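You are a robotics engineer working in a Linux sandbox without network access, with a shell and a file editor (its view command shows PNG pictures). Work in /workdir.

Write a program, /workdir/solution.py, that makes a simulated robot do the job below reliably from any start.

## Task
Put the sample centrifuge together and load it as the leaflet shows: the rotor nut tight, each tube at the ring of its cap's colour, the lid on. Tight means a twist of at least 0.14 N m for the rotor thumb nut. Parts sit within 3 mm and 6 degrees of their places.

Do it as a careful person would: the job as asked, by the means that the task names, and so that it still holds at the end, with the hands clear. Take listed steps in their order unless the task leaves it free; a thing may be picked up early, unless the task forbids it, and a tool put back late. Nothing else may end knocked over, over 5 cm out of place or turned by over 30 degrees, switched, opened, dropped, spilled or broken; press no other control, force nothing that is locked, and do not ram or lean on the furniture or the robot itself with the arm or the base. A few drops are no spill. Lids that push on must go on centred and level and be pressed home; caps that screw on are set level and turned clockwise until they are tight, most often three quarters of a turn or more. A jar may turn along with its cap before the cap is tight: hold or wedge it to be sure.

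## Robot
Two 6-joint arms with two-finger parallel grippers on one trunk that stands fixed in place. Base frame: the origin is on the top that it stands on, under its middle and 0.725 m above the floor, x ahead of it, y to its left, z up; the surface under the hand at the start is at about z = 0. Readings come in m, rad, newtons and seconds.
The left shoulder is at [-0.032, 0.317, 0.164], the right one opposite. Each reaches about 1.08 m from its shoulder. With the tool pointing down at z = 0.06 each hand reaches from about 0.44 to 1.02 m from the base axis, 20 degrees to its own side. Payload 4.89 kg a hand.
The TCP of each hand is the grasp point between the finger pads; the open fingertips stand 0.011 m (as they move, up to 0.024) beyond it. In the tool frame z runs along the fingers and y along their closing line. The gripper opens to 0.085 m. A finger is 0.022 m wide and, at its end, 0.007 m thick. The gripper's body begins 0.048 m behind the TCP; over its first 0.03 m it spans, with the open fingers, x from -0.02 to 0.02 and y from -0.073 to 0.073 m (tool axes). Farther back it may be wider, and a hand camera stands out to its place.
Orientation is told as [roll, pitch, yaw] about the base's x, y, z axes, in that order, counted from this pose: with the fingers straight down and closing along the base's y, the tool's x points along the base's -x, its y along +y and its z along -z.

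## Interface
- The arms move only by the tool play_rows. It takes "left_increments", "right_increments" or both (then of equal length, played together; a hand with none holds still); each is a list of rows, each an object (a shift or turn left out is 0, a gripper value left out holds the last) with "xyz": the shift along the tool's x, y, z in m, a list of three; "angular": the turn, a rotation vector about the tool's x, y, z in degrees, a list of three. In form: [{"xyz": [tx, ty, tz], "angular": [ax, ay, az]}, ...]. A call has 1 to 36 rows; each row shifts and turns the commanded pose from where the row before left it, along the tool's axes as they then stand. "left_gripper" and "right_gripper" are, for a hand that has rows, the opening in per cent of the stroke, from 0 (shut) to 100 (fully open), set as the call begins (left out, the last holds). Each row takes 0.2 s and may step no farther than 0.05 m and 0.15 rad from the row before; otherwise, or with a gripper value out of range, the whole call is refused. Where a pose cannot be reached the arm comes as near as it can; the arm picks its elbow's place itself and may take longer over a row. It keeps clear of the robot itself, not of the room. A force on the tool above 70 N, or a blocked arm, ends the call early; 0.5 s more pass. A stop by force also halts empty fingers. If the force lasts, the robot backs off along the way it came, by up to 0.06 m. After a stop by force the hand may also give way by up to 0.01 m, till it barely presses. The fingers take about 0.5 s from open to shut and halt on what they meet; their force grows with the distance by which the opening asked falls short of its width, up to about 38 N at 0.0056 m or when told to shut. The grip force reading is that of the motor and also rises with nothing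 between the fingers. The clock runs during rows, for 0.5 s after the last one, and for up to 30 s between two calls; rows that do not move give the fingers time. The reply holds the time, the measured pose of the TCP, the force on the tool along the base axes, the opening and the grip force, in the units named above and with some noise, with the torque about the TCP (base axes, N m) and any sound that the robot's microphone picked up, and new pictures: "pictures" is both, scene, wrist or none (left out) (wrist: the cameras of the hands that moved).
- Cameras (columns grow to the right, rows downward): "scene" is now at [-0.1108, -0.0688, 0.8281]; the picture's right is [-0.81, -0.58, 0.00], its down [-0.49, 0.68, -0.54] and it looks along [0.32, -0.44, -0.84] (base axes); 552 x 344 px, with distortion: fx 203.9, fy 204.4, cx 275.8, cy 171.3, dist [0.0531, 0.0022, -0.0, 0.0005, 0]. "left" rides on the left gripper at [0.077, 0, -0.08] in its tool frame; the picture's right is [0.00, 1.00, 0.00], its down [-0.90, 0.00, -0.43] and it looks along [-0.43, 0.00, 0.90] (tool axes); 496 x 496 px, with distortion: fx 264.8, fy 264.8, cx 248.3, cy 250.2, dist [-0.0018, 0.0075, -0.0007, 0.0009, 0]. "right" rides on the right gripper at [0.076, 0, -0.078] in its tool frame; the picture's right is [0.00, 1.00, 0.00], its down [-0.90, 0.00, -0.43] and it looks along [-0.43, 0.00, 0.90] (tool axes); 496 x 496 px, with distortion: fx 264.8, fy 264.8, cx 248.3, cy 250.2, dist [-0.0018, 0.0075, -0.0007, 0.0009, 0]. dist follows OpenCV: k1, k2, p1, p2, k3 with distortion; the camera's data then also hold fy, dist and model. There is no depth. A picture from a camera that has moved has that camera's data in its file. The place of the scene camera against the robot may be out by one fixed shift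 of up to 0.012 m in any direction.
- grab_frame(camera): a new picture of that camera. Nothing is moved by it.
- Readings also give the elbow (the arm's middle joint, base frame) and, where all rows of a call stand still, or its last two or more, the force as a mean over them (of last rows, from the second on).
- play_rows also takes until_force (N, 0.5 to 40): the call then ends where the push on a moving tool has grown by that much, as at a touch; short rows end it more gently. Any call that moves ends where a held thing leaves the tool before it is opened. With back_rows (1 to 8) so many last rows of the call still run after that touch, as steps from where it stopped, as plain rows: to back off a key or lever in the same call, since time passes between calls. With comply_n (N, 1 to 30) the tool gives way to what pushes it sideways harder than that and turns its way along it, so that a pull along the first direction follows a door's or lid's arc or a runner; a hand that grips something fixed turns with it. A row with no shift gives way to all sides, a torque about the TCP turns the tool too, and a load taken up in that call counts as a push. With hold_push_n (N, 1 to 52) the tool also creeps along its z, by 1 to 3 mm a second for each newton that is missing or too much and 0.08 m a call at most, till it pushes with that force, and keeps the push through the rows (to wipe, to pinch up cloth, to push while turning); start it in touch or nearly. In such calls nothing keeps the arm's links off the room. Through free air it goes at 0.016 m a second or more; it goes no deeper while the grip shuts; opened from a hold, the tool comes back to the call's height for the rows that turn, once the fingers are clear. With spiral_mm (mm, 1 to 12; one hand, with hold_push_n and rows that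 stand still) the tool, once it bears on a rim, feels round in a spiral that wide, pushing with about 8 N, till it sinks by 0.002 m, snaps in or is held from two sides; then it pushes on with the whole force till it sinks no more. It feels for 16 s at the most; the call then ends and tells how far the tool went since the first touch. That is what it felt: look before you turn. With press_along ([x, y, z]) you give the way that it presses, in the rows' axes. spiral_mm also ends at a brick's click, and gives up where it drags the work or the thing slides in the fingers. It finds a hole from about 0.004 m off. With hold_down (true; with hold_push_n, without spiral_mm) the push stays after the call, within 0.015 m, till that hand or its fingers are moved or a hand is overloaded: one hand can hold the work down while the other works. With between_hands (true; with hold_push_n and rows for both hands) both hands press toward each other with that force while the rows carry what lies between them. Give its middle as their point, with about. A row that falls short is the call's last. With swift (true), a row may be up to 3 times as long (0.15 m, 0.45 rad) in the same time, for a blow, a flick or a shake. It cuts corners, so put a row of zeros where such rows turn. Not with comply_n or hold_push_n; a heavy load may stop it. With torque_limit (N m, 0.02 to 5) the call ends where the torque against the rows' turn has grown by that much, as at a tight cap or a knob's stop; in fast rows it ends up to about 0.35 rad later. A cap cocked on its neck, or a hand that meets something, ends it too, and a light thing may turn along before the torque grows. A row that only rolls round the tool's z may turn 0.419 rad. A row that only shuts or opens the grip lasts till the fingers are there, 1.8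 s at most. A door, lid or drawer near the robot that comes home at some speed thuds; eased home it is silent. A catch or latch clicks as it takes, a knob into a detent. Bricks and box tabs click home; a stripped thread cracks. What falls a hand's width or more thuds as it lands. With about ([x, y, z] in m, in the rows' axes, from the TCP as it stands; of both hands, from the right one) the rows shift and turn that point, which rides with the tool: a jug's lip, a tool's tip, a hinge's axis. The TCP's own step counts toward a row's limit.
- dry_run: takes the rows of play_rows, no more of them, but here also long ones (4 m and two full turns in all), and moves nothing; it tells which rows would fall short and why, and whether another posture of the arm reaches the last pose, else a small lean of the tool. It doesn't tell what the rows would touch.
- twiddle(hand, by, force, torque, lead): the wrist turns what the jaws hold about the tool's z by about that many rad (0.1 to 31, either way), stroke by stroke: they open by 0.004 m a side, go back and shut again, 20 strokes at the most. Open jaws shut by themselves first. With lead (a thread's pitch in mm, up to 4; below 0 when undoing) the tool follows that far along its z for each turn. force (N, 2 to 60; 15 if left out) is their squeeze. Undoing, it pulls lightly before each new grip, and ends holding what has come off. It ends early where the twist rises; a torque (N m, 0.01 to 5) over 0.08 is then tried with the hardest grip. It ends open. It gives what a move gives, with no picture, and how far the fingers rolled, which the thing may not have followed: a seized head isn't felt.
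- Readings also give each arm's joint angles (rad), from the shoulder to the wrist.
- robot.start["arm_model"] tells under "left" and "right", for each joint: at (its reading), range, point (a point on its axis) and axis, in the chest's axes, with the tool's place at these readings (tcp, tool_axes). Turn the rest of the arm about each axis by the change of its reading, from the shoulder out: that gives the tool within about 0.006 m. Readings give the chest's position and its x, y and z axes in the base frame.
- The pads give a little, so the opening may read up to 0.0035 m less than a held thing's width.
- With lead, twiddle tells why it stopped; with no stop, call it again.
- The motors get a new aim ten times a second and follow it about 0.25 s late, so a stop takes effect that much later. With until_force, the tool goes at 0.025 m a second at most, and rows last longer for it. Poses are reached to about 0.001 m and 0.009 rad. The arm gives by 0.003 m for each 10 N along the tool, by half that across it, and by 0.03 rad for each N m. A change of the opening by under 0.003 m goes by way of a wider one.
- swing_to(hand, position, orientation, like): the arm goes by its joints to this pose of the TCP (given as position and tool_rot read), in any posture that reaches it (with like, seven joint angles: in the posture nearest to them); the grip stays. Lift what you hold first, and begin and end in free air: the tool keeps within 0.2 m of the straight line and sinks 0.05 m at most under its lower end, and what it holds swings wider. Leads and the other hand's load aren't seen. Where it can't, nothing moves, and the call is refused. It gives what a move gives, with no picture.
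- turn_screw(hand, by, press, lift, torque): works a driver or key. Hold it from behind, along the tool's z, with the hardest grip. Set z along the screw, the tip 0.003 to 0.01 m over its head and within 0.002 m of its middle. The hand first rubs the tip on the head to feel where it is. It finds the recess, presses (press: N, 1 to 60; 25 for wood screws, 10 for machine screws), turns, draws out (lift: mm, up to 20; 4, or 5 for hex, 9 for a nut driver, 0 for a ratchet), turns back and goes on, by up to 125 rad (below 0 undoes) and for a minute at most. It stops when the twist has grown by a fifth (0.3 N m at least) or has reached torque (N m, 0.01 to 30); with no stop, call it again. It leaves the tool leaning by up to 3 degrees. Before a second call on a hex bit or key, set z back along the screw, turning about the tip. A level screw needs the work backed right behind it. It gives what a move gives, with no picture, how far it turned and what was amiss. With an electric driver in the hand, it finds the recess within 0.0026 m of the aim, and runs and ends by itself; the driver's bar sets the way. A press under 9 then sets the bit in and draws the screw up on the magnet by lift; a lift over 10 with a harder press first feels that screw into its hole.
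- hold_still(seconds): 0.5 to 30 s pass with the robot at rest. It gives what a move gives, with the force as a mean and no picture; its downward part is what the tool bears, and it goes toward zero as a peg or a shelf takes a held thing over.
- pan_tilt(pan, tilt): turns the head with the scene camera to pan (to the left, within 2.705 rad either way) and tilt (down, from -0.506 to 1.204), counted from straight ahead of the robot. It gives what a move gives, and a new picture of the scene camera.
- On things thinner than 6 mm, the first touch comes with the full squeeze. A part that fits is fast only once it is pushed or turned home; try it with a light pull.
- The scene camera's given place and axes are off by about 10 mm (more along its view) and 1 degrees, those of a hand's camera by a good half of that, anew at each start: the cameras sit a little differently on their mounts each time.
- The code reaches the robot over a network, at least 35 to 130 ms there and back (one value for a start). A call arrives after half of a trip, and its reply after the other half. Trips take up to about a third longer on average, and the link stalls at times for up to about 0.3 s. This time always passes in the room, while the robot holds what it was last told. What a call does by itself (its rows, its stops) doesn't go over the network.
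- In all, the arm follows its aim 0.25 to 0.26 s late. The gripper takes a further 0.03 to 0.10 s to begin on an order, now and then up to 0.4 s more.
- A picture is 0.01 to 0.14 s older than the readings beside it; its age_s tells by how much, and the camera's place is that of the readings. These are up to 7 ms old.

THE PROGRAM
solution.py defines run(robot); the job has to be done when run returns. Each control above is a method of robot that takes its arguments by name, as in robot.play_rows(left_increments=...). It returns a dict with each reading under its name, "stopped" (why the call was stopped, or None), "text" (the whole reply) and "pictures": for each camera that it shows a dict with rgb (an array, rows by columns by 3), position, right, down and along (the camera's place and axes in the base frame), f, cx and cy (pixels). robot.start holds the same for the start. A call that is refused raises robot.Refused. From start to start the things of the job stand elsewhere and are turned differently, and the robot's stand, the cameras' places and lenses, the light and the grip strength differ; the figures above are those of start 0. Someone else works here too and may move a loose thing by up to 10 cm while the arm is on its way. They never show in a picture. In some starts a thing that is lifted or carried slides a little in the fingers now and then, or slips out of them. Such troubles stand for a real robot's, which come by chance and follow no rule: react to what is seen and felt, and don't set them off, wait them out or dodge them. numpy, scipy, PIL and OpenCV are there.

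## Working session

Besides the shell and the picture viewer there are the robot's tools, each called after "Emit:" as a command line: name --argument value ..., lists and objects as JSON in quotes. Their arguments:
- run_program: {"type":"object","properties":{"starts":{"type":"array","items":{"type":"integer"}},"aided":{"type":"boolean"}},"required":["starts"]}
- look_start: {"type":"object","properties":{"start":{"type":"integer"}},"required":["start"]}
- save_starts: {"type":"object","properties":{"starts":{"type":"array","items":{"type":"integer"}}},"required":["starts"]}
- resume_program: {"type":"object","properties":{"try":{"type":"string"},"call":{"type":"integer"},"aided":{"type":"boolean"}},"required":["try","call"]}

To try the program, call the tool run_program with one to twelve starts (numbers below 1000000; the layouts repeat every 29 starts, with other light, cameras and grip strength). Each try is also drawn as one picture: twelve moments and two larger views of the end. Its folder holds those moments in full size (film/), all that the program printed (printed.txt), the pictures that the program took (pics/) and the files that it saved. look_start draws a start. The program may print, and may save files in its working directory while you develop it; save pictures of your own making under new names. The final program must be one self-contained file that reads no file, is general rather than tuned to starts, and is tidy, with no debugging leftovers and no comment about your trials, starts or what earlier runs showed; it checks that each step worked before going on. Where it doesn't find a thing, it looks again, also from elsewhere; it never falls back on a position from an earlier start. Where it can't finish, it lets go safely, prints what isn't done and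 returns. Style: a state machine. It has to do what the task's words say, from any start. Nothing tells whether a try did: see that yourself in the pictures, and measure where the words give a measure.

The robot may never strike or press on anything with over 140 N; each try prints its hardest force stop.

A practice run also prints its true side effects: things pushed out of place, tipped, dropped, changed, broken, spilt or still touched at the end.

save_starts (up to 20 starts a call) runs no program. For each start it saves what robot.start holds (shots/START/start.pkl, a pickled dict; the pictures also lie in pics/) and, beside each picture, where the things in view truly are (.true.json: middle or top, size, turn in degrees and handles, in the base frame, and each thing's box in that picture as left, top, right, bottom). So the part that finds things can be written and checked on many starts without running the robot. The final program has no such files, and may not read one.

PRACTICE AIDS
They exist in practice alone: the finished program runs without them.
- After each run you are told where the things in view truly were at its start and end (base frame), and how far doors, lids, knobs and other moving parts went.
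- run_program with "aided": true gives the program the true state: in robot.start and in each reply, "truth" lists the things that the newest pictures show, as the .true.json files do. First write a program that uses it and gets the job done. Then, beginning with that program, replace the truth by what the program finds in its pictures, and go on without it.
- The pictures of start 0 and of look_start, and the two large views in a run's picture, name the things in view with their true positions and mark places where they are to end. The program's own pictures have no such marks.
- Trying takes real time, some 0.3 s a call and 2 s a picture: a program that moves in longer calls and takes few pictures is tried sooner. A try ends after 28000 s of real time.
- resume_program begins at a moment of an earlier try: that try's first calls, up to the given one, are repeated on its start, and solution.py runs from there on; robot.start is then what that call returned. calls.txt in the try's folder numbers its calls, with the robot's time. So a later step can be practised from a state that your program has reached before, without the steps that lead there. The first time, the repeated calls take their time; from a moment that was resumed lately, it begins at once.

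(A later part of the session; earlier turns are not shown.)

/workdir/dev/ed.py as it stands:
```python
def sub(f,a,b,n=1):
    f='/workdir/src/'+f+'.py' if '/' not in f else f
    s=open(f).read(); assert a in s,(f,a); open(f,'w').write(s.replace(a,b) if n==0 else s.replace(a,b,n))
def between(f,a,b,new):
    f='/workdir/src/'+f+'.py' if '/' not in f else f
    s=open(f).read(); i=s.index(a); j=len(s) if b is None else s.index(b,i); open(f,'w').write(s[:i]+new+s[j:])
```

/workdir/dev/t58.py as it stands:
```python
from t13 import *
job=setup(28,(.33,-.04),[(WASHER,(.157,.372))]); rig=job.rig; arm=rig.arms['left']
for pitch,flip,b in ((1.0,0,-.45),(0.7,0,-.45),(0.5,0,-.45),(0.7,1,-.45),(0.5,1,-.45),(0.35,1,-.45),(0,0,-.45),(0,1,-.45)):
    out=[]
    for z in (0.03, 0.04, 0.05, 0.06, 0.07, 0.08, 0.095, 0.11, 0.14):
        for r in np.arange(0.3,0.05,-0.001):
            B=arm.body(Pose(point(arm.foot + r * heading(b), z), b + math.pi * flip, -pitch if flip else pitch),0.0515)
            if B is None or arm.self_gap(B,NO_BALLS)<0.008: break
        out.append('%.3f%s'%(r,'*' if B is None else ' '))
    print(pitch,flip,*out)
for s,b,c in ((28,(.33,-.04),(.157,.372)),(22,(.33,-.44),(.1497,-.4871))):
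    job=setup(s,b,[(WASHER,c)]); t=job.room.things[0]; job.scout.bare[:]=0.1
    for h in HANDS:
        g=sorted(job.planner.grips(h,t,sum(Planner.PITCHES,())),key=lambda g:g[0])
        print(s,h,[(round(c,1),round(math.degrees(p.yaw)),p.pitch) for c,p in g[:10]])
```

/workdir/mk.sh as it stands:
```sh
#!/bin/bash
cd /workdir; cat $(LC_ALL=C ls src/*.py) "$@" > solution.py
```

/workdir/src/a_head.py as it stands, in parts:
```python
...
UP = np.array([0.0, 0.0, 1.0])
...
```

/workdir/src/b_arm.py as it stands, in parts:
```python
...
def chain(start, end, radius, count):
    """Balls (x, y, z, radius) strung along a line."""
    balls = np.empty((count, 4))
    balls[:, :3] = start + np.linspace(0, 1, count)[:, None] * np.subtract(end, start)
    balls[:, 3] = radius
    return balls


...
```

```bash
cd /workdir/dev; python3 - <<'E'
from ed import *
between('b_arm',"        flange = [","\n    def azimuth",'''        self.column = np.vstack([chain(self.foot + 0.055 * UP, self.foot, 0.095, 1),     # with the controller's margin
                                 chain(self.foot + 0.11 * UP, self.foot + 0.18 * UP, 0.075, 3)])
''')
E
python3 t58.py | tail -4; cd ..; ./mk.sh dev/log.py
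```

```text
28 left [(np.float64(10.9), -30, 0.85), (np.float64(12.5), -30, 0.76), (np.float64(13.8), -30, 0.68), (np.float64(16.3), 150, -0.6), (np.float64(17.8), -15, 0.85), (np.float64(19.4), -15, 0.76)]
28 right [(np.float64(11.4), -30, 0.85), (np.float64(13.0), -30, 0.76), (np.float64(14.3), -30, 0.68), (np.float64(16.6), 150, -0.6), (np.float64(18.5), -15, 0.85), (np.float64(20.1), -15, 0.76)]
22 left []
22 right [(np.float64(13.7), -45, 0.68), (np.float64(13.8), 135, -0.6), (np.float64(13.9), -45, 0.76)]
```

Emit:
run_program --starts '[80,115,117,120]'

```text
start 80: the program ran to its end; ended at 955 s after 336 calls; force stops 0; side effects: none; picture: runs/031_start80/film.png
truly, at the start (base frame, m): rotor middle [0.283, -0.224, 0.013], turned 163.0 degrees; clamp washer middle [0.15, -0.487, 0.005], turned 14.0 degrees; steel bucket middle [0.133, -0.885, 0.032], turned -177.0 degrees; red capped tube middle [0.337, -0.75, 0.056], turned -97.0 degrees; steel bucket middle [0.159, -0.601, 0.032], turned -164.0 degrees; blue capped tube middle [0.351, -0.628, 0.056], turned -97.0 degrees; steel bucket middle [0.486, -0.537, 0.032], turned -64.0 degrees; yellow capped tube middle [0.346, -0.669, 0.056], turned -97.0 degrees; steel bucket middle [0.41, -0.659, 0.032], turned -170.0 degrees; red capped tube middle [0.327, -0.831, 0.056], turned -97.0 degrees; steel bucket middle [0.444, -0.608, 0.032], turned -22.0 degrees; blue capped tube middle [0.341, -0.709, 0.056], turned -97.0 degrees; steel bucket middle [0.098, -0.779, 0.032], turned 69.0 degrees; yellow capped tube middle [0.332, -0.791, 0.056], turned -97.0 degrees; dome lid middle [0.527, -0.123, 0.05], turned 174.0 degrees; rotor thumb nut middle [0.296, -0.098, 0.008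], turned 86.0 degrees
truly, at the end (base frame, m): rotor middle [0.33, -0.44, 0.116], turned 89.0 degrees; clamp washer middle [0.331, -0.44, 0.134], turned -149.0 degrees; steel bucket middle [0.306, -0.48, 0.09], turned 61.0 degrees; red capped tube middle [0.377, -0.442, 0.112], turned -8.0 degrees; steel bucket middle [0.353, -0.481, 0.09], turned 152.0 degrees; blue capped tube middle [0.307, -0.479, 0.112], turned 0.0 degrees; steel bucket middle [0.283, -0.439, 0.09], turned -59.0 degrees; yellow capped tube middle [0.353, -0.481, 0.112], turned -70.0 degrees; steel bucket middle [0.308, -0.399, 0.09], turned -25.0 degrees; red capped tube middle [0.284, -0.439, 0.112], turned -28.0 degrees; steel bucket middle [0.377, -0.441, 0.09], turned 70.0 degrees; blue capped tube middle [0.354, -0.401, 0.112], turned 22.0 degrees; steel bucket middle [0.355, -0.4, 0.09], turned 127.0 degrees; yellow capped tube middle [0.308, -0.399, 0.112], turned 95.0 degrees; dome lid middle [0.331, -0.441, 0.145], turned 130.0 degrees; rotor thumb nut middle [0.33, -0.44, 0.146], turned -17.0 degrees
grip: the rotor was not between the fingers
#52 moved rotor [-67.  -8.   0.]
#189 stopped in row 6 (right hand): the held thing left the tool; the commanded pose is now the measured one
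grip: the bucket did not come up
Done: the centrifuge is loaded and shut.
calls 336 time 954.9 pics 75 cpu 100

start 115: the program ran to its end; ended at 910 s after 343 calls; force stops 0; side effects: none; picture: runs/031_start115/film.png
truly, at the start (base frame, m): rotor middle [0.17, 0.167, 0.013], turned 114.0 degrees; clamp washer middle [0.157, 0.372, 0.005], turned 126.0 degrees; steel bucket middle [0.436, -0.439, 0.032], turned 147.0 degrees; red capped tube middle [0.344, -0.305, 0.056], turned -97.0 degrees; steel bucket middle [0.151, -0.044, 0.032], turned 21.0 degrees; blue capped tube middle [0.359, -0.183, 0.056], turned -97.0 degrees; steel bucket middle [0.195, -0.166, 0.032], turned 32.0 degrees; yellow capped tube middle [0.354, -0.223, 0.056], turned -97.0 degrees; steel bucket middle [0.167, -0.102, 0.032], turned 146.0 degrees; red capped tube middle [0.333, -0.386, 0.056], turned -97.0 degrees; steel bucket middle [0.181, -0.233, 0.032], turned 32.0 degrees; blue capped tube middle [0.349, -0.264, 0.056], turned -97.0 degrees; steel bucket middle [0.235, -0.45, 0.032], turned 55.0 degrees; yellow capped tube middle [0.339, -0.345, 0.056], turned -97.0 degrees; dome lid middle [0.484, 0.179, 0.05], turned -97.0 degrees; rotor thumb nut middle [0.485, 0.328, 0.008], turned 127.0 degrees
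truly, at the end (base frame, m): rotor middle [0.33, -0.04, 0.116], turned 90.0 degrees; clamp washer middle [0.33, -0.039, 0.134], turned 155.0 degrees; steel bucket middle [0.353, 0.001, 0.09], turned -122.0 degrees; red capped tube middle [0.283, -0.038, 0.112], turned 9.0 degrees; steel bucket middle [0.283, -0.039, 0.09], turned 142.0 degrees; blue capped tube middle [0.307, -0.079, 0.112], turned 174.0 degrees; steel bucket middle [0.306, 0.0, 0.09], turned -94.0 degrees; yellow capped tube middle [0.306, 0.0, 0.112], turned -53.0 degrees; steel bucket middle [0.377, -0.04, 0.09], turned -155.0 degrees; red capped tube middle [0.376, -0.039, 0.112], turned -8.0 degrees; steel bucket middle [0.353, -0.08, 0.09], turned 48.0 degrees; blue capped tube middle [0.353, 0.001, 0.112], turned -38.0 degrees; steel bucket middle [0.307, -0.08, 0.09], turned -83.0 degrees; yellow capped tube middle [0.353, -0.079, 0.112], turned -142.0 degrees; dome lid middle [0.33, -0.04, 0.145], turned -127.0 degrees; rotor thumb nut middle [0.33, -0.04, 0.146], turned 55.0 degrees
Done: the centrifuge is loaded and shut.
calls 343 time 910.0 pics 71 cpu 88

start 117: the program ran to its end; ended at 989 s after 339 calls; force stops 0; side effects: none; picture: runs/031_start117/film.png
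truly, at the start (base frame, m): rotor middle [0.16, -0.209, 0.013], turned 88.0 degrees; clamp washer middle [0.179, -0.346, 0.005], turned 96.0 degrees; steel bucket middle [0.359, -0.851, 0.032], turned 49.0 degrees; red capped tube middle [0.356, -0.705, 0.056], turned -105.0 degrees; steel bucket middle [0.143, -0.533, 0.032], turned -82.0 degrees; blue capped tube middle [0.387, -0.586, 0.056], turned -105.0 degrees; steel bucket middle [0.165, -0.85, 0.032], turned 26.0 degrees; yellow capped tube middle [0.377, -0.625, 0.056], turned -105.0 degrees; steel bucket middle [0.466, -0.689, 0.032], turned -84.0 degrees; red capped tube middle [0.335, -0.784, 0.056], turned -105.0 degrees; steel bucket middle [0.485, -0.583, 0.032], turned 53.0 degrees; blue capped tube middle [0.366, -0.665, 0.056], turned -105.0 degrees; steel bucket middle [0.486, -0.801, 0.032], turned -141.0 degrees; yellow capped tube middle [0.346, -0.744, 0.056], turned -105.0 degrees; dome lid middle [0.438, -0.203, 0.05], turned -89.0 degrees; rotor thumb nut middle [0.284, -0.085, 0.008], turned -1.0 degrees
truly, at the end (base frame, m): rotor middle [0.33, -0.44, 0.116], turned 88.0 degrees; clamp washer middle [0.33, -0.44, 0.134], turned -143.0 degrees; steel bucket middle [0.377, -0.441, 0.09], turned 123.0 degrees; red capped tube middle [0.376, -0.441, 0.112], turned -1.0 degrees; steel bucket middle [0.355, -0.401, 0.09], turned -12.0 degrees; blue capped tube middle [0.355, -0.401, 0.112], turned -16.0 degrees; steel bucket middle [0.305, -0.48, 0.09], turned -98.0 degrees; yellow capped tube middle [0.352, -0.481, 0.112], turned -61.0 degrees; steel bucket middle [0.282, -0.439, 0.09], turned -60.0 degrees; red capped tube middle [0.282, -0.439, 0.112], turned -36.0 degrees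; steel bucket middle [0.307, -0.399, 0.09], turned -144.0 degrees; blue capped tube middle [0.305, -0.48, 0.112], turned -3.0 degrees; steel bucket middle [0.352, -0.482, 0.09], turned -159.0 degrees; yellow capped tube middle [0.308, -0.399, 0.112], turned 73.0 degrees; dome lid middle [0.33, -0.441, 0.145], turned -134.0 degrees; rotor thumb nut middle [0.33, -0.44, 0.146], turned -63.0 degrees
Done: the centrifuge is loaded and shut.
calls 339 time 989.4 pics 75 cpu 217

start 120: the program ran to its end; ended at 992 s after 321 calls; force stops 0; side effects: none; picture: runs/031_start120/film.png
truly, at the start (base frame, m): rotor middle [0.144, -0.268, 0.013], turned 3.0 degrees; clamp washer middle [0.267, -0.112, 0.005], turned -145.0 degrees; steel bucket middle [0.507, -0.854, 0.032], turned -57.0 degrees; red capped tube middle [0.376, -0.723, 0.056], turned -89.0 degrees; steel bucket middle [0.357, -0.894, 0.032], turned 67.0 degrees; blue capped tube middle [0.373, -0.6, 0.056], turned -89.0 degrees; steel bucket middle [0.314, -0.743, 0.032], turned 0.0 degrees; yellow capped tube middle [0.374, -0.641, 0.056], turned -89.0 degrees; steel bucket middle [0.161, -0.68, 0.032], turned 2.0 degrees; red capped tube middle [0.378, -0.805, 0.056], turned -89.0 degrees; steel bucket middle [0.296, -0.876, 0.032], turned 92.0 degrees; blue capped tube middle [0.375, -0.682, 0.056], turned -89.0 degrees; steel bucket middle [0.088, -0.763, 0.032], turned -105.0 degrees; yellow capped tube middle [0.377, -0.764, 0.056], turned -89.0 degrees; dome lid middle [0.481, -0.167, 0.05], turned 104.0 degrees; rotor thumb nut middle [0.296, -0.03, 0.008], turned 173.0 degrees
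truly, at the end (base frame, m): rotor middle [0.33, -0.44, 0.116], turned -91.0 degrees; clamp washer middle [0.33, -0.44, 0.134], turned 153.0 degrees; steel bucket middle [0.307, -0.399, 0.09], turned 113.0 degrees; red capped tube middle [0.376, -0.442, 0.112], turned 1.0 degrees; steel bucket middle [0.377, -0.441, 0.09], turned 141.0 degrees; blue capped tube middle [0.354, -0.4, 0.112], turned 14.0 degrees; steel bucket middle [0.353, -0.481, 0.09], turned -47.0 degrees; yellow capped tube middle [0.353, -0.481, 0.112], turned -60.0 degrees; steel bucket middle [0.306, -0.48, 0.09], turned -132.0 degrees; red capped tube middle [0.285, -0.439, 0.112], turned -35.0 degrees; steel bucket middle [0.284, -0.439, 0.09], turned 117.0 degrees; blue capped tube middle [0.306, -0.48, 0.112], turned -144.0 degrees; steel bucket middle [0.354, -0.4, 0.09], turned -59.0 degrees; yellow capped tube middle [0.306, -0.399, 0.112], turned 90.0 degrees; dome lid middle [0.331, -0.44, 0.145], turned 59.0 degrees; rotor thumb nut middle [0.33, -0.44, 0.146], turned 70.0 degrees
#64 slid rotor [ 0.3 -0.2 -0. ] -0.008 0.44
check: the nut does not show in its place
Done: the centrifuge is loaded and shut.
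calls 321 time 991.9 pics 75 cpu 183
```

```bash
cd /workdir; ls; ls dev; wc -l src/*.py; cat mk.sh
```

```text
dev
m.png
m2.png
mk.sh
montage.py
pics
runs
shots
solution.py
src
start0
det.pkl
drop.py
e1.py
e40.py
e41.py
e42.py
e43.py
e44.py
e45.py
ed.py
fit0.py
h.py
inhand.pkl
lib.py
load.py
log.py
m1.py
m2.py
m3.py
m4.py
m5.py
m6.py
m7.py
m8.py
m_left2.npy
m_right2.npy
mounts.pkl
mounts2.pkl
off.py
p.py
p1.py
show.py
snap.py
snap_.py
src_022
t1.py
t10.py
t11.py
t12.out
t12.py
t13.py
t14.py
t15.py
t16.py
t17.py
t18.py
t19.py
t2.py
t20.py
t21.py
t22.py
t23.py
t24.py
t25.py
t26.py
t27.py
t28.py
t29.py
t3.py
t4.py
t40.py
t41.py
t42.py
t43.py
t44.py
t45.py
t46.py
t5.py
t50.py
t51.py
t52.py
t53.py
t54.py
t55.py
t56.py
t57.py
t58.py
t6.py
t7.py
t8.py
t9.py
table.py
truth.py
view.py
x1.py
z1.py
z2.py
z3.py
    26 src/a_head.py
   211 src/b_arm.py
   129 src/c_view.py
   148 src/ca_parts.py
   112 src/cb_fit.py
   331 src/cc_find.py
   366 src/d_room.py
   207 src/f_scout.py
   219 src/g_plan.py
   472 src/h_job.py
  2221 total
#!/bin/bash
cd /workdir; cat $(LC_ALL=C ls src/*.py) "$@" > solution.py
```

```bash
cd /workdir; cat src/h_job.py
```

```text
# ---------------------------------------------------------------- the job

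class State(Enum):
    LOCATE = auto()
    CALIBRATE = auto()
    MEASURE = auto()
    SURVEY = auto()
    CHOOSE = auto()
    SEARCH = auto()
    INSPECT = auto()
    APPROACH = auto()
    GRIP = auto()
    SET_DOWN = auto()
    CARRY = auto()
    FIT = auto()
    TIGHTEN = auto()
    CHECK = auto()
    RECOVER = auto()
    FINISH = auto()
    END = auto()


class Step(NamedTuple):
    kind: Kind
    ring: int = 0

    def __str__(self):
        return f"{self.kind.name} {self.ring + 1}" if self.kind.count > 1 else self.kind.name


class Job:
    """The state machine. Each state is a method that returns the next state or raises Trouble."""
    PATIENCE = 12       # how often a state may come up within one step; choosing and approaching, thrice that
    TWIST = 0.3         # N m for the nut, which needs 0.14

    def __init__(self, robot):
        self.room = Room()
        self.rig = Rig(robot, self.room)
        self.scout = Scout(self.rig)
        self.planner = Planner(self.scout)
        self.steps = [Step(kind, ring) for kind in KINDS[1:] for ring in range(kind.count)]
        self.visits = Counter()
        self.unseen = None
        self.calibrated = []
        self.rotor = None           # the rotor's place on the spindle
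        self.ring_colours = []
        self.plan = None
        self.hand = None
        self.held = None            # the held part's place in the tool frame
        self.goal = None
        self.misplaced = 0          # how many of the best set-downs to pass over, as they failed
        self.tight = False          # whether the nut has taken the twist
        self.losses = {kind: [] for kind in KINDS}      # where parts went missing
        self.phantoms = []          # where this step's part seemed to be, but was not
        self.failed = None          # the state in which the last trouble came up

    def run(self):
        state = State.LOCATE
        while state is not State.END:
            self.visits[state] += 1
            if self.visits[state] > self.PATIENCE * (3 if state in (State.CHOOSE, State.APPROACH) else 1):
                state = State.FINISH
            try:
                state = getattr(self, state.name.lower())()
            except Exception as trouble:
                print(f"{state.name.lower()}: {trouble}")
                self.failed, state = state, State.END if state is State.FINISH else State.RECOVER
        print("Not done: " + ", ".join(map(str, self.steps)) if self.steps else "Done: the centrifuge is loaded and shut.")

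    @property
    def kind(self):
        return self.steps[0].kind

    @property
    def colour(self):
        return self.ring_colours[self.steps[0].ring] if self.kind is TUBE else ""

    def seat(self):
        """Where the present step's part belongs."""
        kind, ring = self.steps[0]
        if kind is ROTOR:
            return Place.upright(self.room.base.xy, kind.sits, self.room.base.place.yaw)
        if kind in (BUCKET, TUBE):
            return Place.upright(self.rotor.at(ring_middles()[ring]), kind.sits, self.rotor.yaw + RING_ANGLES[ring])
        return Place.upright(self.rotor.origin, kind.sits)

    def on_bench(self, thing):
        room = self.room
        return apart(thing.xy, room.base.xy) > 0.09 and thing.xy[0] < room.back - 0.1 and thing.xy[1] > room.wall

    def holds(self):
        slimmest = min([self.kind.width, *(2 * radius for radius, _, _ in self.kind.flanks)])
        return slimmest - 0.005 < self.rig.width(self.hand) < girth(self.plan.thing, self.plan.pose.yaw) + 0.005

    def take_up(self, held):
        self.held = held
        self.rig.loads[self.hand] = NO_BALLS if held is None else balls_of(self.kind, held)

    def let_go(self, slack=SLACK):
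        self.rig.play(self.hand, [], girth(self.plan.thing, self.plan.pose.yaw) + slack, rest=3)
        self.take_up(None)

    # getting to know the bench

    def locate(self):
        """Find the rotor and the centrifuge roughly, with the cameras as they are given."""
        room, scout, start = self.room, self.scout, self.rig.robot.start
        if self.unseen is None:
            scene = start["pictures"]["scene"]
            walls = side_wall([self.rig.view_of("right", start)]), side_wall([View(scene, camera_of(scene))])
            room.wall = walls[0] or (walls[1] or room.wall) + 0.03
        self.unseen = np.where(scout.cells[:, 1] < room.wall + 1.1, 1.0, 0.1)
        found = {thing.kind: thing for thing in scout.search({BASE: 1, ROTOR: 1}, self.unseen, 10)}
        if len(found) < 2:
            raise Trouble("the centrifuge and its rotor were not both found")
        room.base, room.things = found[BASE], [found[ROTOR]]
        room.clutter, room.back = 0.11, room.base.xy[0] + 0.38
        return State.CALIBRATE

    def calibrate(self):
        """Calibrate both hand cameras; after three rounds one has to do."""
        for hand in HANDS:
            if hand not in self.calibrated and self.scout.calibrate(hand, self.room.things[0].place):
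                self.calibrated.append(hand)
        if len(self.calibrated) < (2 if self.visits[State.CALIBRATE] < 3 else 1):
            raise Trouble("the pictures of the rotor do not agree")
        self.scout.hands = self.calibrated
        return State.MEASURE

    def measure(self):
        """Measure the spindle and the turn of its tang."""
        room, scout = self.room, self.scout
        fresh = self.visits[State.MEASURE] > 1 or self.plan is not None
        found = scout.search({BASE: 1}, scout.interest(room.base.xy, 0.15), 5, [] if fresh else scout.views)
        if not found:
            raise Trouble("the centrifuge was not found")
        room.base = found[0]
        room.base.place = scout.spindle()
        room.back = room.base.xy[0] + 0.39
        room.wall = side_wall([view for view in scout.views if view.hand in scout.hands]) or room.base.xy[1] - 0.545
        self.rig.stops = None
        return State.CHOOSE if self.plan else State.SURVEY

    def survey(self):
        """Map all the parts, as things to take and as things to keep clear of."""
        room, scout = self.room, self.scout
        unseen = np.maximum(self.unseen, 0.15) * scout.interest(room.base.xy, 0.56)
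        found = scout.search({kind: kind.count for kind in KINDS[1:]}, unseen, 12, scout.views, self.on_bench)
        room.things = []
        for thing in found:
            room.add(thing)
        room.clutter = 0.045
        self.visits.clear()
        return State.CHOOSE

    # taking a part

    def candidates(self):
        return [thing for thing in self.room.things if (thing.kind, thing.colour) == (self.kind, self.colour)]

    def choose(self):
        """Plan the grip. Things for which there is none are looked at again."""
        things = self.candidates()
        plan = self.planner.best([thing for thing in things if thing.sure], self.seat())
        if plan is None:
            return State.INSPECT if things else State.SEARCH
        self.plan, self.hand = plan, plan.hand
        return State.APPROACH

    def search(self):
        """Look for a missing part, standing or fallen: round where it was last, then all over the bench."""
        room, scout = self.room, self.scout
        near = self.losses[self.kind][-3:] if self.visits[State.SEARCH] % 3 else []
        unseen = np.max([scout.interest(xy, 0.13) for xy in near] or [scout.interest(room.base.xy, 0.6)], axis=0)
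        finders = find, functools.partial(find_lying, clearance=scout.clearance)

        def accept(thing):
            return (thing.colour == self.colour and self.on_bench(thing) and room.vacant(thing.xy)
                    and (thing.sure or all(apart(thing.xy, xy) > 0.01 for xy in self.phantoms)))

        for thing in scout.search({self.kind: 1}, unseen, 5 if near else 10, accept=accept, finders=finders):
            room.add(thing)
        return State.CHOOSE

    def inspect(self):
        """Settle by close pictures whether a doubtful find is the part."""
        thing = min(self.candidates(), key=lambda each: (each.sure, -each.score))
        try:
            place = self.scout.confirm(thing)
        except NoWay:
            place = None
        self.room.remove(thing)
        if place is None:
            self.phantoms.append(thing.xy)
        else:
            self.room.add(Thing(thing.kind, place, 1.0, thing.colour))
        return State.CHOOSE

    def approach(self):
        """Look at the part from just above it. The hand goes in only if the part is where the plan has it."""
        _, hand, thing, pose, _ = self.plan
        onward = [backed_off(pose, 0.04), backed_off(pose, 0.02), pose, lifted(pose, thing)]
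        view = self.rig.look_from(hand, backed_off(pose), opening_for(thing, pose.yaw), onward)
        place = self.scout.spot(self.scout.note(view), thing)
        self.room.remove(thing)
        if place is None:
            self.losses[thing.kind].append(thing.xy)
            self.planner.failures.append((hand, pose))
            return State.SEARCH
        moved, thing.place = apart(place.origin, thing.place.origin), place
        self.room.add(thing)
        for _, goal in self.planner.grips(hand, thing, [pose.pitch]) if moved < 0.006 else ():
            if abs(wrap(goal.yaw - pose.yaw)) < 0.12:
                self.goal = goal
                return State.GRIP
        return State.CHOOSE

    def grip(self):
        rig, hand, thing = self.rig, self.hand, self.plan.thing
        for left in (0.007, 0.0):
            lag = np.maximum(rig.aim[hand].origin - rig.pose(hand).p, (-1, -1, -0.001))
            if rig.slide(hand, backed_off(self.goal, left).shifted(0.9 * lag), 0.005, until_force=5, rest=1)["stopped"]:
                rig.slide(hand, backed_off(self.goal))
                raise Trouble(f"the fingers met something on their way to the {thing.kind.name}")
        before = rig.pose(hand)
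        rig.play(hand, [], 0.0, rest=4)
        if not self.holds():
            self.let_go()
            rig.slide(hand, backed_off(self.goal))
            raise Trouble(f"the {thing.kind.name} was not between the fingers")
        self.room.remove(thing)
        if thing.kind is TUBE and not thing.lying:
            self.room.holes.append(thing.xy)
        self.take_up(held_as(thing, before._replace(p=rig.pose(hand).p)))
        if rig.slide(hand, lifted(self.goal, thing), 0.015, rest=1)["stopped"] or not self.holds():
            raise Trouble(f"the {thing.kind.name} did not come up")
        self.visits[State.CARRY] = self.visits[State.FIT] = 0
        return State.CARRY if self.plan.direct else State.SET_DOWN

    def look_at_load(self, poses, height):
        """Take the held part to this height over the first reachable of these poses, and measure how it sits."""
        for pose in poses:
            over = pose.shifted((height - self.held.carried_by(pose.frame).origin[2]) * UP)
            try:
                view = self.rig.look_from(self.hand, over, then=[pose])
            except NoWay:
                continue
            if not self.holds():
                raise Trouble(f"the {self.kind.name} is no longer in the fingers")
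            seen = in_hand(view, self.kind, self.held)
            if seen.match > 0.4:
                self.take_up(seen.place)
            elif height == CARRY_Z:
                raise Trouble(f"the {self.kind.name} does not show as it was taken")
            return pose, view
        raise NoWay(f"no way was found to put the {self.kind.name} down")

    def lower(self, pose, force):
        """Lower the hand till it touches or is just under this pose. Returns how far above the pose it is."""
        reply = self.rig.slide(self.hand, pose.shifted(-0.001 * UP), 0.003, until_force=force, rest=1)
        if not self.holds():
            raise Trouble(f"the {self.kind.name} is no longer in the fingers: {reply['stopped']}")
        return self.rig.pose(self.hand).p[2] - pose.p[2]

    def set_down(self):
        """Put the held part down, at worst where it was, to take it anew with a grip that serves better."""
        kind, planned, thing = self.kind, self.held, self.plan.thing
        poses = self.planner.set_downs(self.hand, kind, planned, self.seat())
        back = put_pose(planned, thing.place.origin, self.plan.pose.yaw, thing.lying and kind.lies[1])
        pose, _ = self.look_at_load(
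            itertools.chain(itertools.islice(poses, self.misplaced, self.misplaced + 8), [back]), 0.08)
        if pose is back:
            self.planner.failures.append((self.hand, self.plan.pose))
        place = planned.carried_by(pose.frame)
        pose = put_pose(self.held, place.origin, pose.yaw, place.axes[2, 2] < 0.5 and kind.lies[1])
        self.misplaced += 3
        if self.rig.gap(self.hand, pose, kind.width + SLACK, low=True) < -0.003:
            raise Trouble(f"the {kind.name} has slid too far to be put down here")
        self.release(pose)
        self.misplaced = 0
        return State.CHOOSE

    def release(self, pose):
        """Lower the held part by touch to about this pose, and leave it there."""
        rig, hand, kind = self.rig, self.hand, self.kind
        rig.slide(hand, pose.shifted(0.05 * UP), 0.015)
        spare = min(0.03, fingertip_z(pose) - 0.001)
        if self.lower(pose.shifted(-spare * UP), 3) - spare > 0.01:
            raise Trouble(f"something is where the {kind.name} was to go")
        thing = Thing(kind, at_rest(kind, self.held.carried_by(rig.frame(hand))), 1.0, self.colour)
        self.let_go()
        self.room.add(thing)
        rig.slide(hand, backed_off(rig.pose(hand)), 0.015)

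    # fitting a part

    def carry(self):
        """Bring the part over its seat, and measure both in one picture."""
        kind = self.kind
        fits = sorted(self.planner.fits(self.hand, kind, self.held, self.seat()), key=lambda each: each[0])
        if not fits or self.visits[State.CARRY] > 3:
            return State.SET_DOWN
        retries = (self.visits[State.CARRY] - 1) % max(len(fits), 1)
        pose, view = self.look_at_load([pose for _, pose in fits[retries:] + fits[:retries]], CARRY_Z)
        if kind not in (ROTOR, LID):
            self.find_rotor(view)
        seat = self.seat()
        yaws = seat_yaws(kind, self.held, seat) if kind is ROTOR else [pose.yaw]
        self.goal = put_pose(self.held, seat.origin, min(yaws, key=lambda yaw: abs(wrap(yaw - pose.yaw))))
        if self.rig.gap(self.hand, self.goal, kind.width, skip=[self.room.base], low=True) < 0.002:
            raise Trouble(f"the {kind.name} sits too far askew in the fingers")
        return State.FIT

    def find_rotor(self, view):
        """Measure the mounted rotor anew; it has some play on the tang, and the centrifuge may have been moved."""
        def measured(guess):
            return max((fit([view], ROTOR, guess.changed(np.array([0, 0, 0, 0, 0, turn])), (0.002, 0.002, 0, 0, 0, 0.03))
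                        for turn in (0.0, 0.05, -0.05)), key=lambda each: each.match)

        seen = measured(self.rotor)
        if seen.match < 0.4:
            moved = [measured(Place.upright(thing.xy, ROTOR.sits, self.rotor.yaw + wrap(thing.place.yaw - self.rotor.yaw, math.pi)))
                     for thing in find(view, ROTOR, self.rotor.origin, 0.13, ROTOR.sits)[:1]]
            if not moved or moved[0].match < 0.6:
                raise Trouble("the rotor does not show where it was")
            seen = moved[0]
        self.rotor = seen.place
        self.room.base.place = self.room.base.place._replace(origin=point(seen.place.origin, 0.0))

    def fit(self):
        """Lower the part onto its seat, feeling for the hole or the tang where it catches."""
        rig, hand, kind, goal = self.rig, self.hand, self.kind, self.goal
        goal = goal.shifted(rig.settle(hand, goal.shifted((kind.enters - kind.sits + 0.004) * UP), self.held.origin))
        if kind is BUCKET:
            goal = goal.shifted(max(0.0, ROTOR_TOP + 0.0025 - fingertip_z(goal)) * UP)
        push = {"press_along": (-UP @ goal.axes).tolist(), "hold_push_n": 9}
        short = self.lower(goal, 7)
        for turn in (0.0, 0.0, 0.06, -0.06) if kind is ROTOR else (0.0,):
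            if short > 0.004:
                if turn:
                    rig.slide(hand, put_pose(self.held, self.seat().origin + (short + 0.003) * UP, goal.yaw + turn), 0.003)
                rig.play(hand, [], rest=5, spiral_mm=3, **push)
                short = self.lower(rig.pose(hand).at_height(goal.p[2]), 7)
        if short > 0.004:
            raise Trouble(f"the {kind.name} stays {1000 * short:.0f} mm above its seat")
        if kind is LID:
            rig.play(hand, [], rest=6, **push)
            rig.slide(hand, rig.pose(hand).at_height(goal.p[2] + short))
        self.let_go(0.012)
        rig.slide(hand, rig.pose(hand).shifted(0.075 * UP), 0.015)
        self.tight = False
        return State.CHECK

    def tighten(self):
        """Spin the nut down with the wrist till it takes the twist."""
        rig = self.rig
        middle = point(self.rotor.origin, NUT_TIGHT + 0.0075 + TIP)
        turns = []
        for hand in self.scout.hands:
            gaps = [rig.gap(hand, Pose(middle, yaw), 0.05, skip=[self.room.base], low=True) for yaw in YAWS]
            turns += [(self.planner.strain(hand, Pose(middle, yaw), gap) + np.mean(np.less(gaps, 0)) * 3, hand, yaw)
                      for yaw, gap in zip(YAWS, gaps) if gap > Rig.SAFE]
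        if not turns:
            raise Trouble("no hand reaches the nut")
        _, self.hand, yaw = min(turns)
        pose = Pose(middle, yaw)
        self.find_rotor(rig.look_from(self.hand, pose.shifted(0.07 * UP), NUT.width + SLACK, [pose]))
        pose = Pose(point(self.rotor.origin, middle[2]), yaw)
        pose = pose.shifted(rig.settle(self.hand, pose.shifted(0.025 * UP)))
        for _ in range(6):
            if rig.slide(self.hand, pose, 0.005, until_force=6)["stopped"]:
                raise Trouble("the fingers met something beside the nut")
            reply = rig.call("twiddle", self.hand, hand=self.hand, by=25, force=15, torque=self.TWIST, lead=1.25)
            if rig.width(self.hand) < NUT.width:
                raise Trouble("the nut is not between the fingers")
            if "twist" in (reply["stopped"] or ""):
                rig.slide(self.hand, rig.pose(self.hand).shifted(0.07 * UP), 0.015)
                self.tight, self.visits[State.CHECK] = True, 0
                return State.CHECK
            pose = Pose(point(rig.pose(self.hand).p, middle[2]), rig.pose(self.hand).yaw)
        raise Trouble("the nut turns without getting tight")

    def check(self):
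        """See in a picture that the part is home."""
        kind, seat = self.kind, self.seat()
        views = self.scout.views_over(self.hand, seat.at(kind.height * UP), self.visits[State.CHECK] > 1)
        if kind is ROTOR:
            home = self.check_rotor(views[0])
        else:
            if kind is not LID:
                self.find_rotor(views[0])
            heights = [kind.sits] if kind is not NUT else [NUT_TIGHT] if self.tight else np.linspace(NUT.sits, NUT_TIGHT, 3)
            home = any(is_home(views, kind, Place.upright(self.seat().origin, z), self.colour) for z in heights)
        if not home:
            self.tight = False
            raise Trouble(f"the {kind.name} does not show in its place")
        if kind is NUT and not self.tight:
            return State.TIGHTEN
        if kind is LID:
            self.room.add(Thing(LID, seat, 1.0))
        self.steps.pop(0)
        self.visits.clear()
        self.phantoms = []
        return State.CHOOSE if self.steps else State.FINISH

    def check_rotor(self, view):
        """Whether the rotor sits level and low on the spindle. Reads the colours of its rings."""
        for thing in find(view, ROTOR, self.room.base.xy, 0.01, ROTOR.sits)[:1]:
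            seen = fit([view], ROTOR, thing.place, (0.002, 0.002, 0.004, 0.03, 0.03, 0.05))
            if seen.match > 0.6 and abs(seen.place.origin[2] - ROTOR.sits) < 0.003:
                self.rotor = Place.upright(seen.place.origin, ROTOR.sits, seen.place.yaw)
                rims = [band(view, self.rotor.at(middle), 0.0145, 0.0165) for middle in ring_middles()]
                shares = [[tinted(rim, colour).mean() for colour in COLOURS] for rim in rims]
                self.ring_colours = [COLOURS[index] for index in linear_sum_assignment(
                    np.repeat(shares, 2, axis=1), maximize=True)[1] // 2]
                return True
        return False

    # trouble and the end

    def rise(self):
        """Lift the working hand straight up, clear of what it was at."""
        rig, hand = self.rig, self.hand
        pose = rig.pose(hand)
        lowest = min([pose.p[2] - TIP, *(placed(rig.loads[hand], pose)[:, 2] - 0.01)])
        for rise in np.arange(CARRY_Z - lowest, 0.0, -0.02):
            if rig.gap(hand, pose.shifted(rise * UP), rig.width(hand)) > Rig.SAFE:
                rig.slide(hand, pose.shifted(rise * UP), 0.015, rest=1)
                break

    def recover(self):
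        """Get clear, see what the fingers hold, and take up the step again from there."""
        self.visits[State.RECOVER] -= 1
        if self.failed in (State.LOCATE, State.CALIBRATE):
            return State.LOCATE
        if self.failed in (State.MEASURE, State.SURVEY) or self.hand is None:
            return self.failed
        if self.failed is State.RECOVER:
            return State.FINISH
        dropped = self.held is not None and not self.holds()
        here = self.rig.pose(self.hand).p[:2]
        if dropped or self.failed is State.CHECK:
            self.losses[self.kind].append(here)
        if dropped:
            self.let_go()
        self.rise()
        if self.held is not None:
            return State.SET_DOWN if self.failed is State.SET_DOWN else State.CARRY
        if dropped:
            return State.CHECK if apart(here, self.seat().origin) < 0.04 else State.SEARCH
        if self.failed is State.TIGHTEN or self.failed is State.CHECK and self.visits[State.CHECK] % 3:
            return State.CHECK
        if self.failed in (State.APPROACH, State.GRIP):
            self.planner.failures.append((self.hand, self.plan.pose))
        return State.SEARCH if self.failed is State.CHECK else State.CHOOSE

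    def finish(self):
        """Put what is still held back where it was taken, and take both hands clear."""
        rig = self.rig
        if self.held is not None:
            rig.travel(self.hand, lifted(self.plan.pose, self.plan.thing))
            self.release(self.plan.pose)
        for hand in HANDS:
            if rig.pose(hand).p[2] < 0.33:
                rig.retire(hand, rig.rests_clear_of(hand, rig.balls(rig.other(hand))))
        return State.END


def run(robot):
    Job(robot).run()
```

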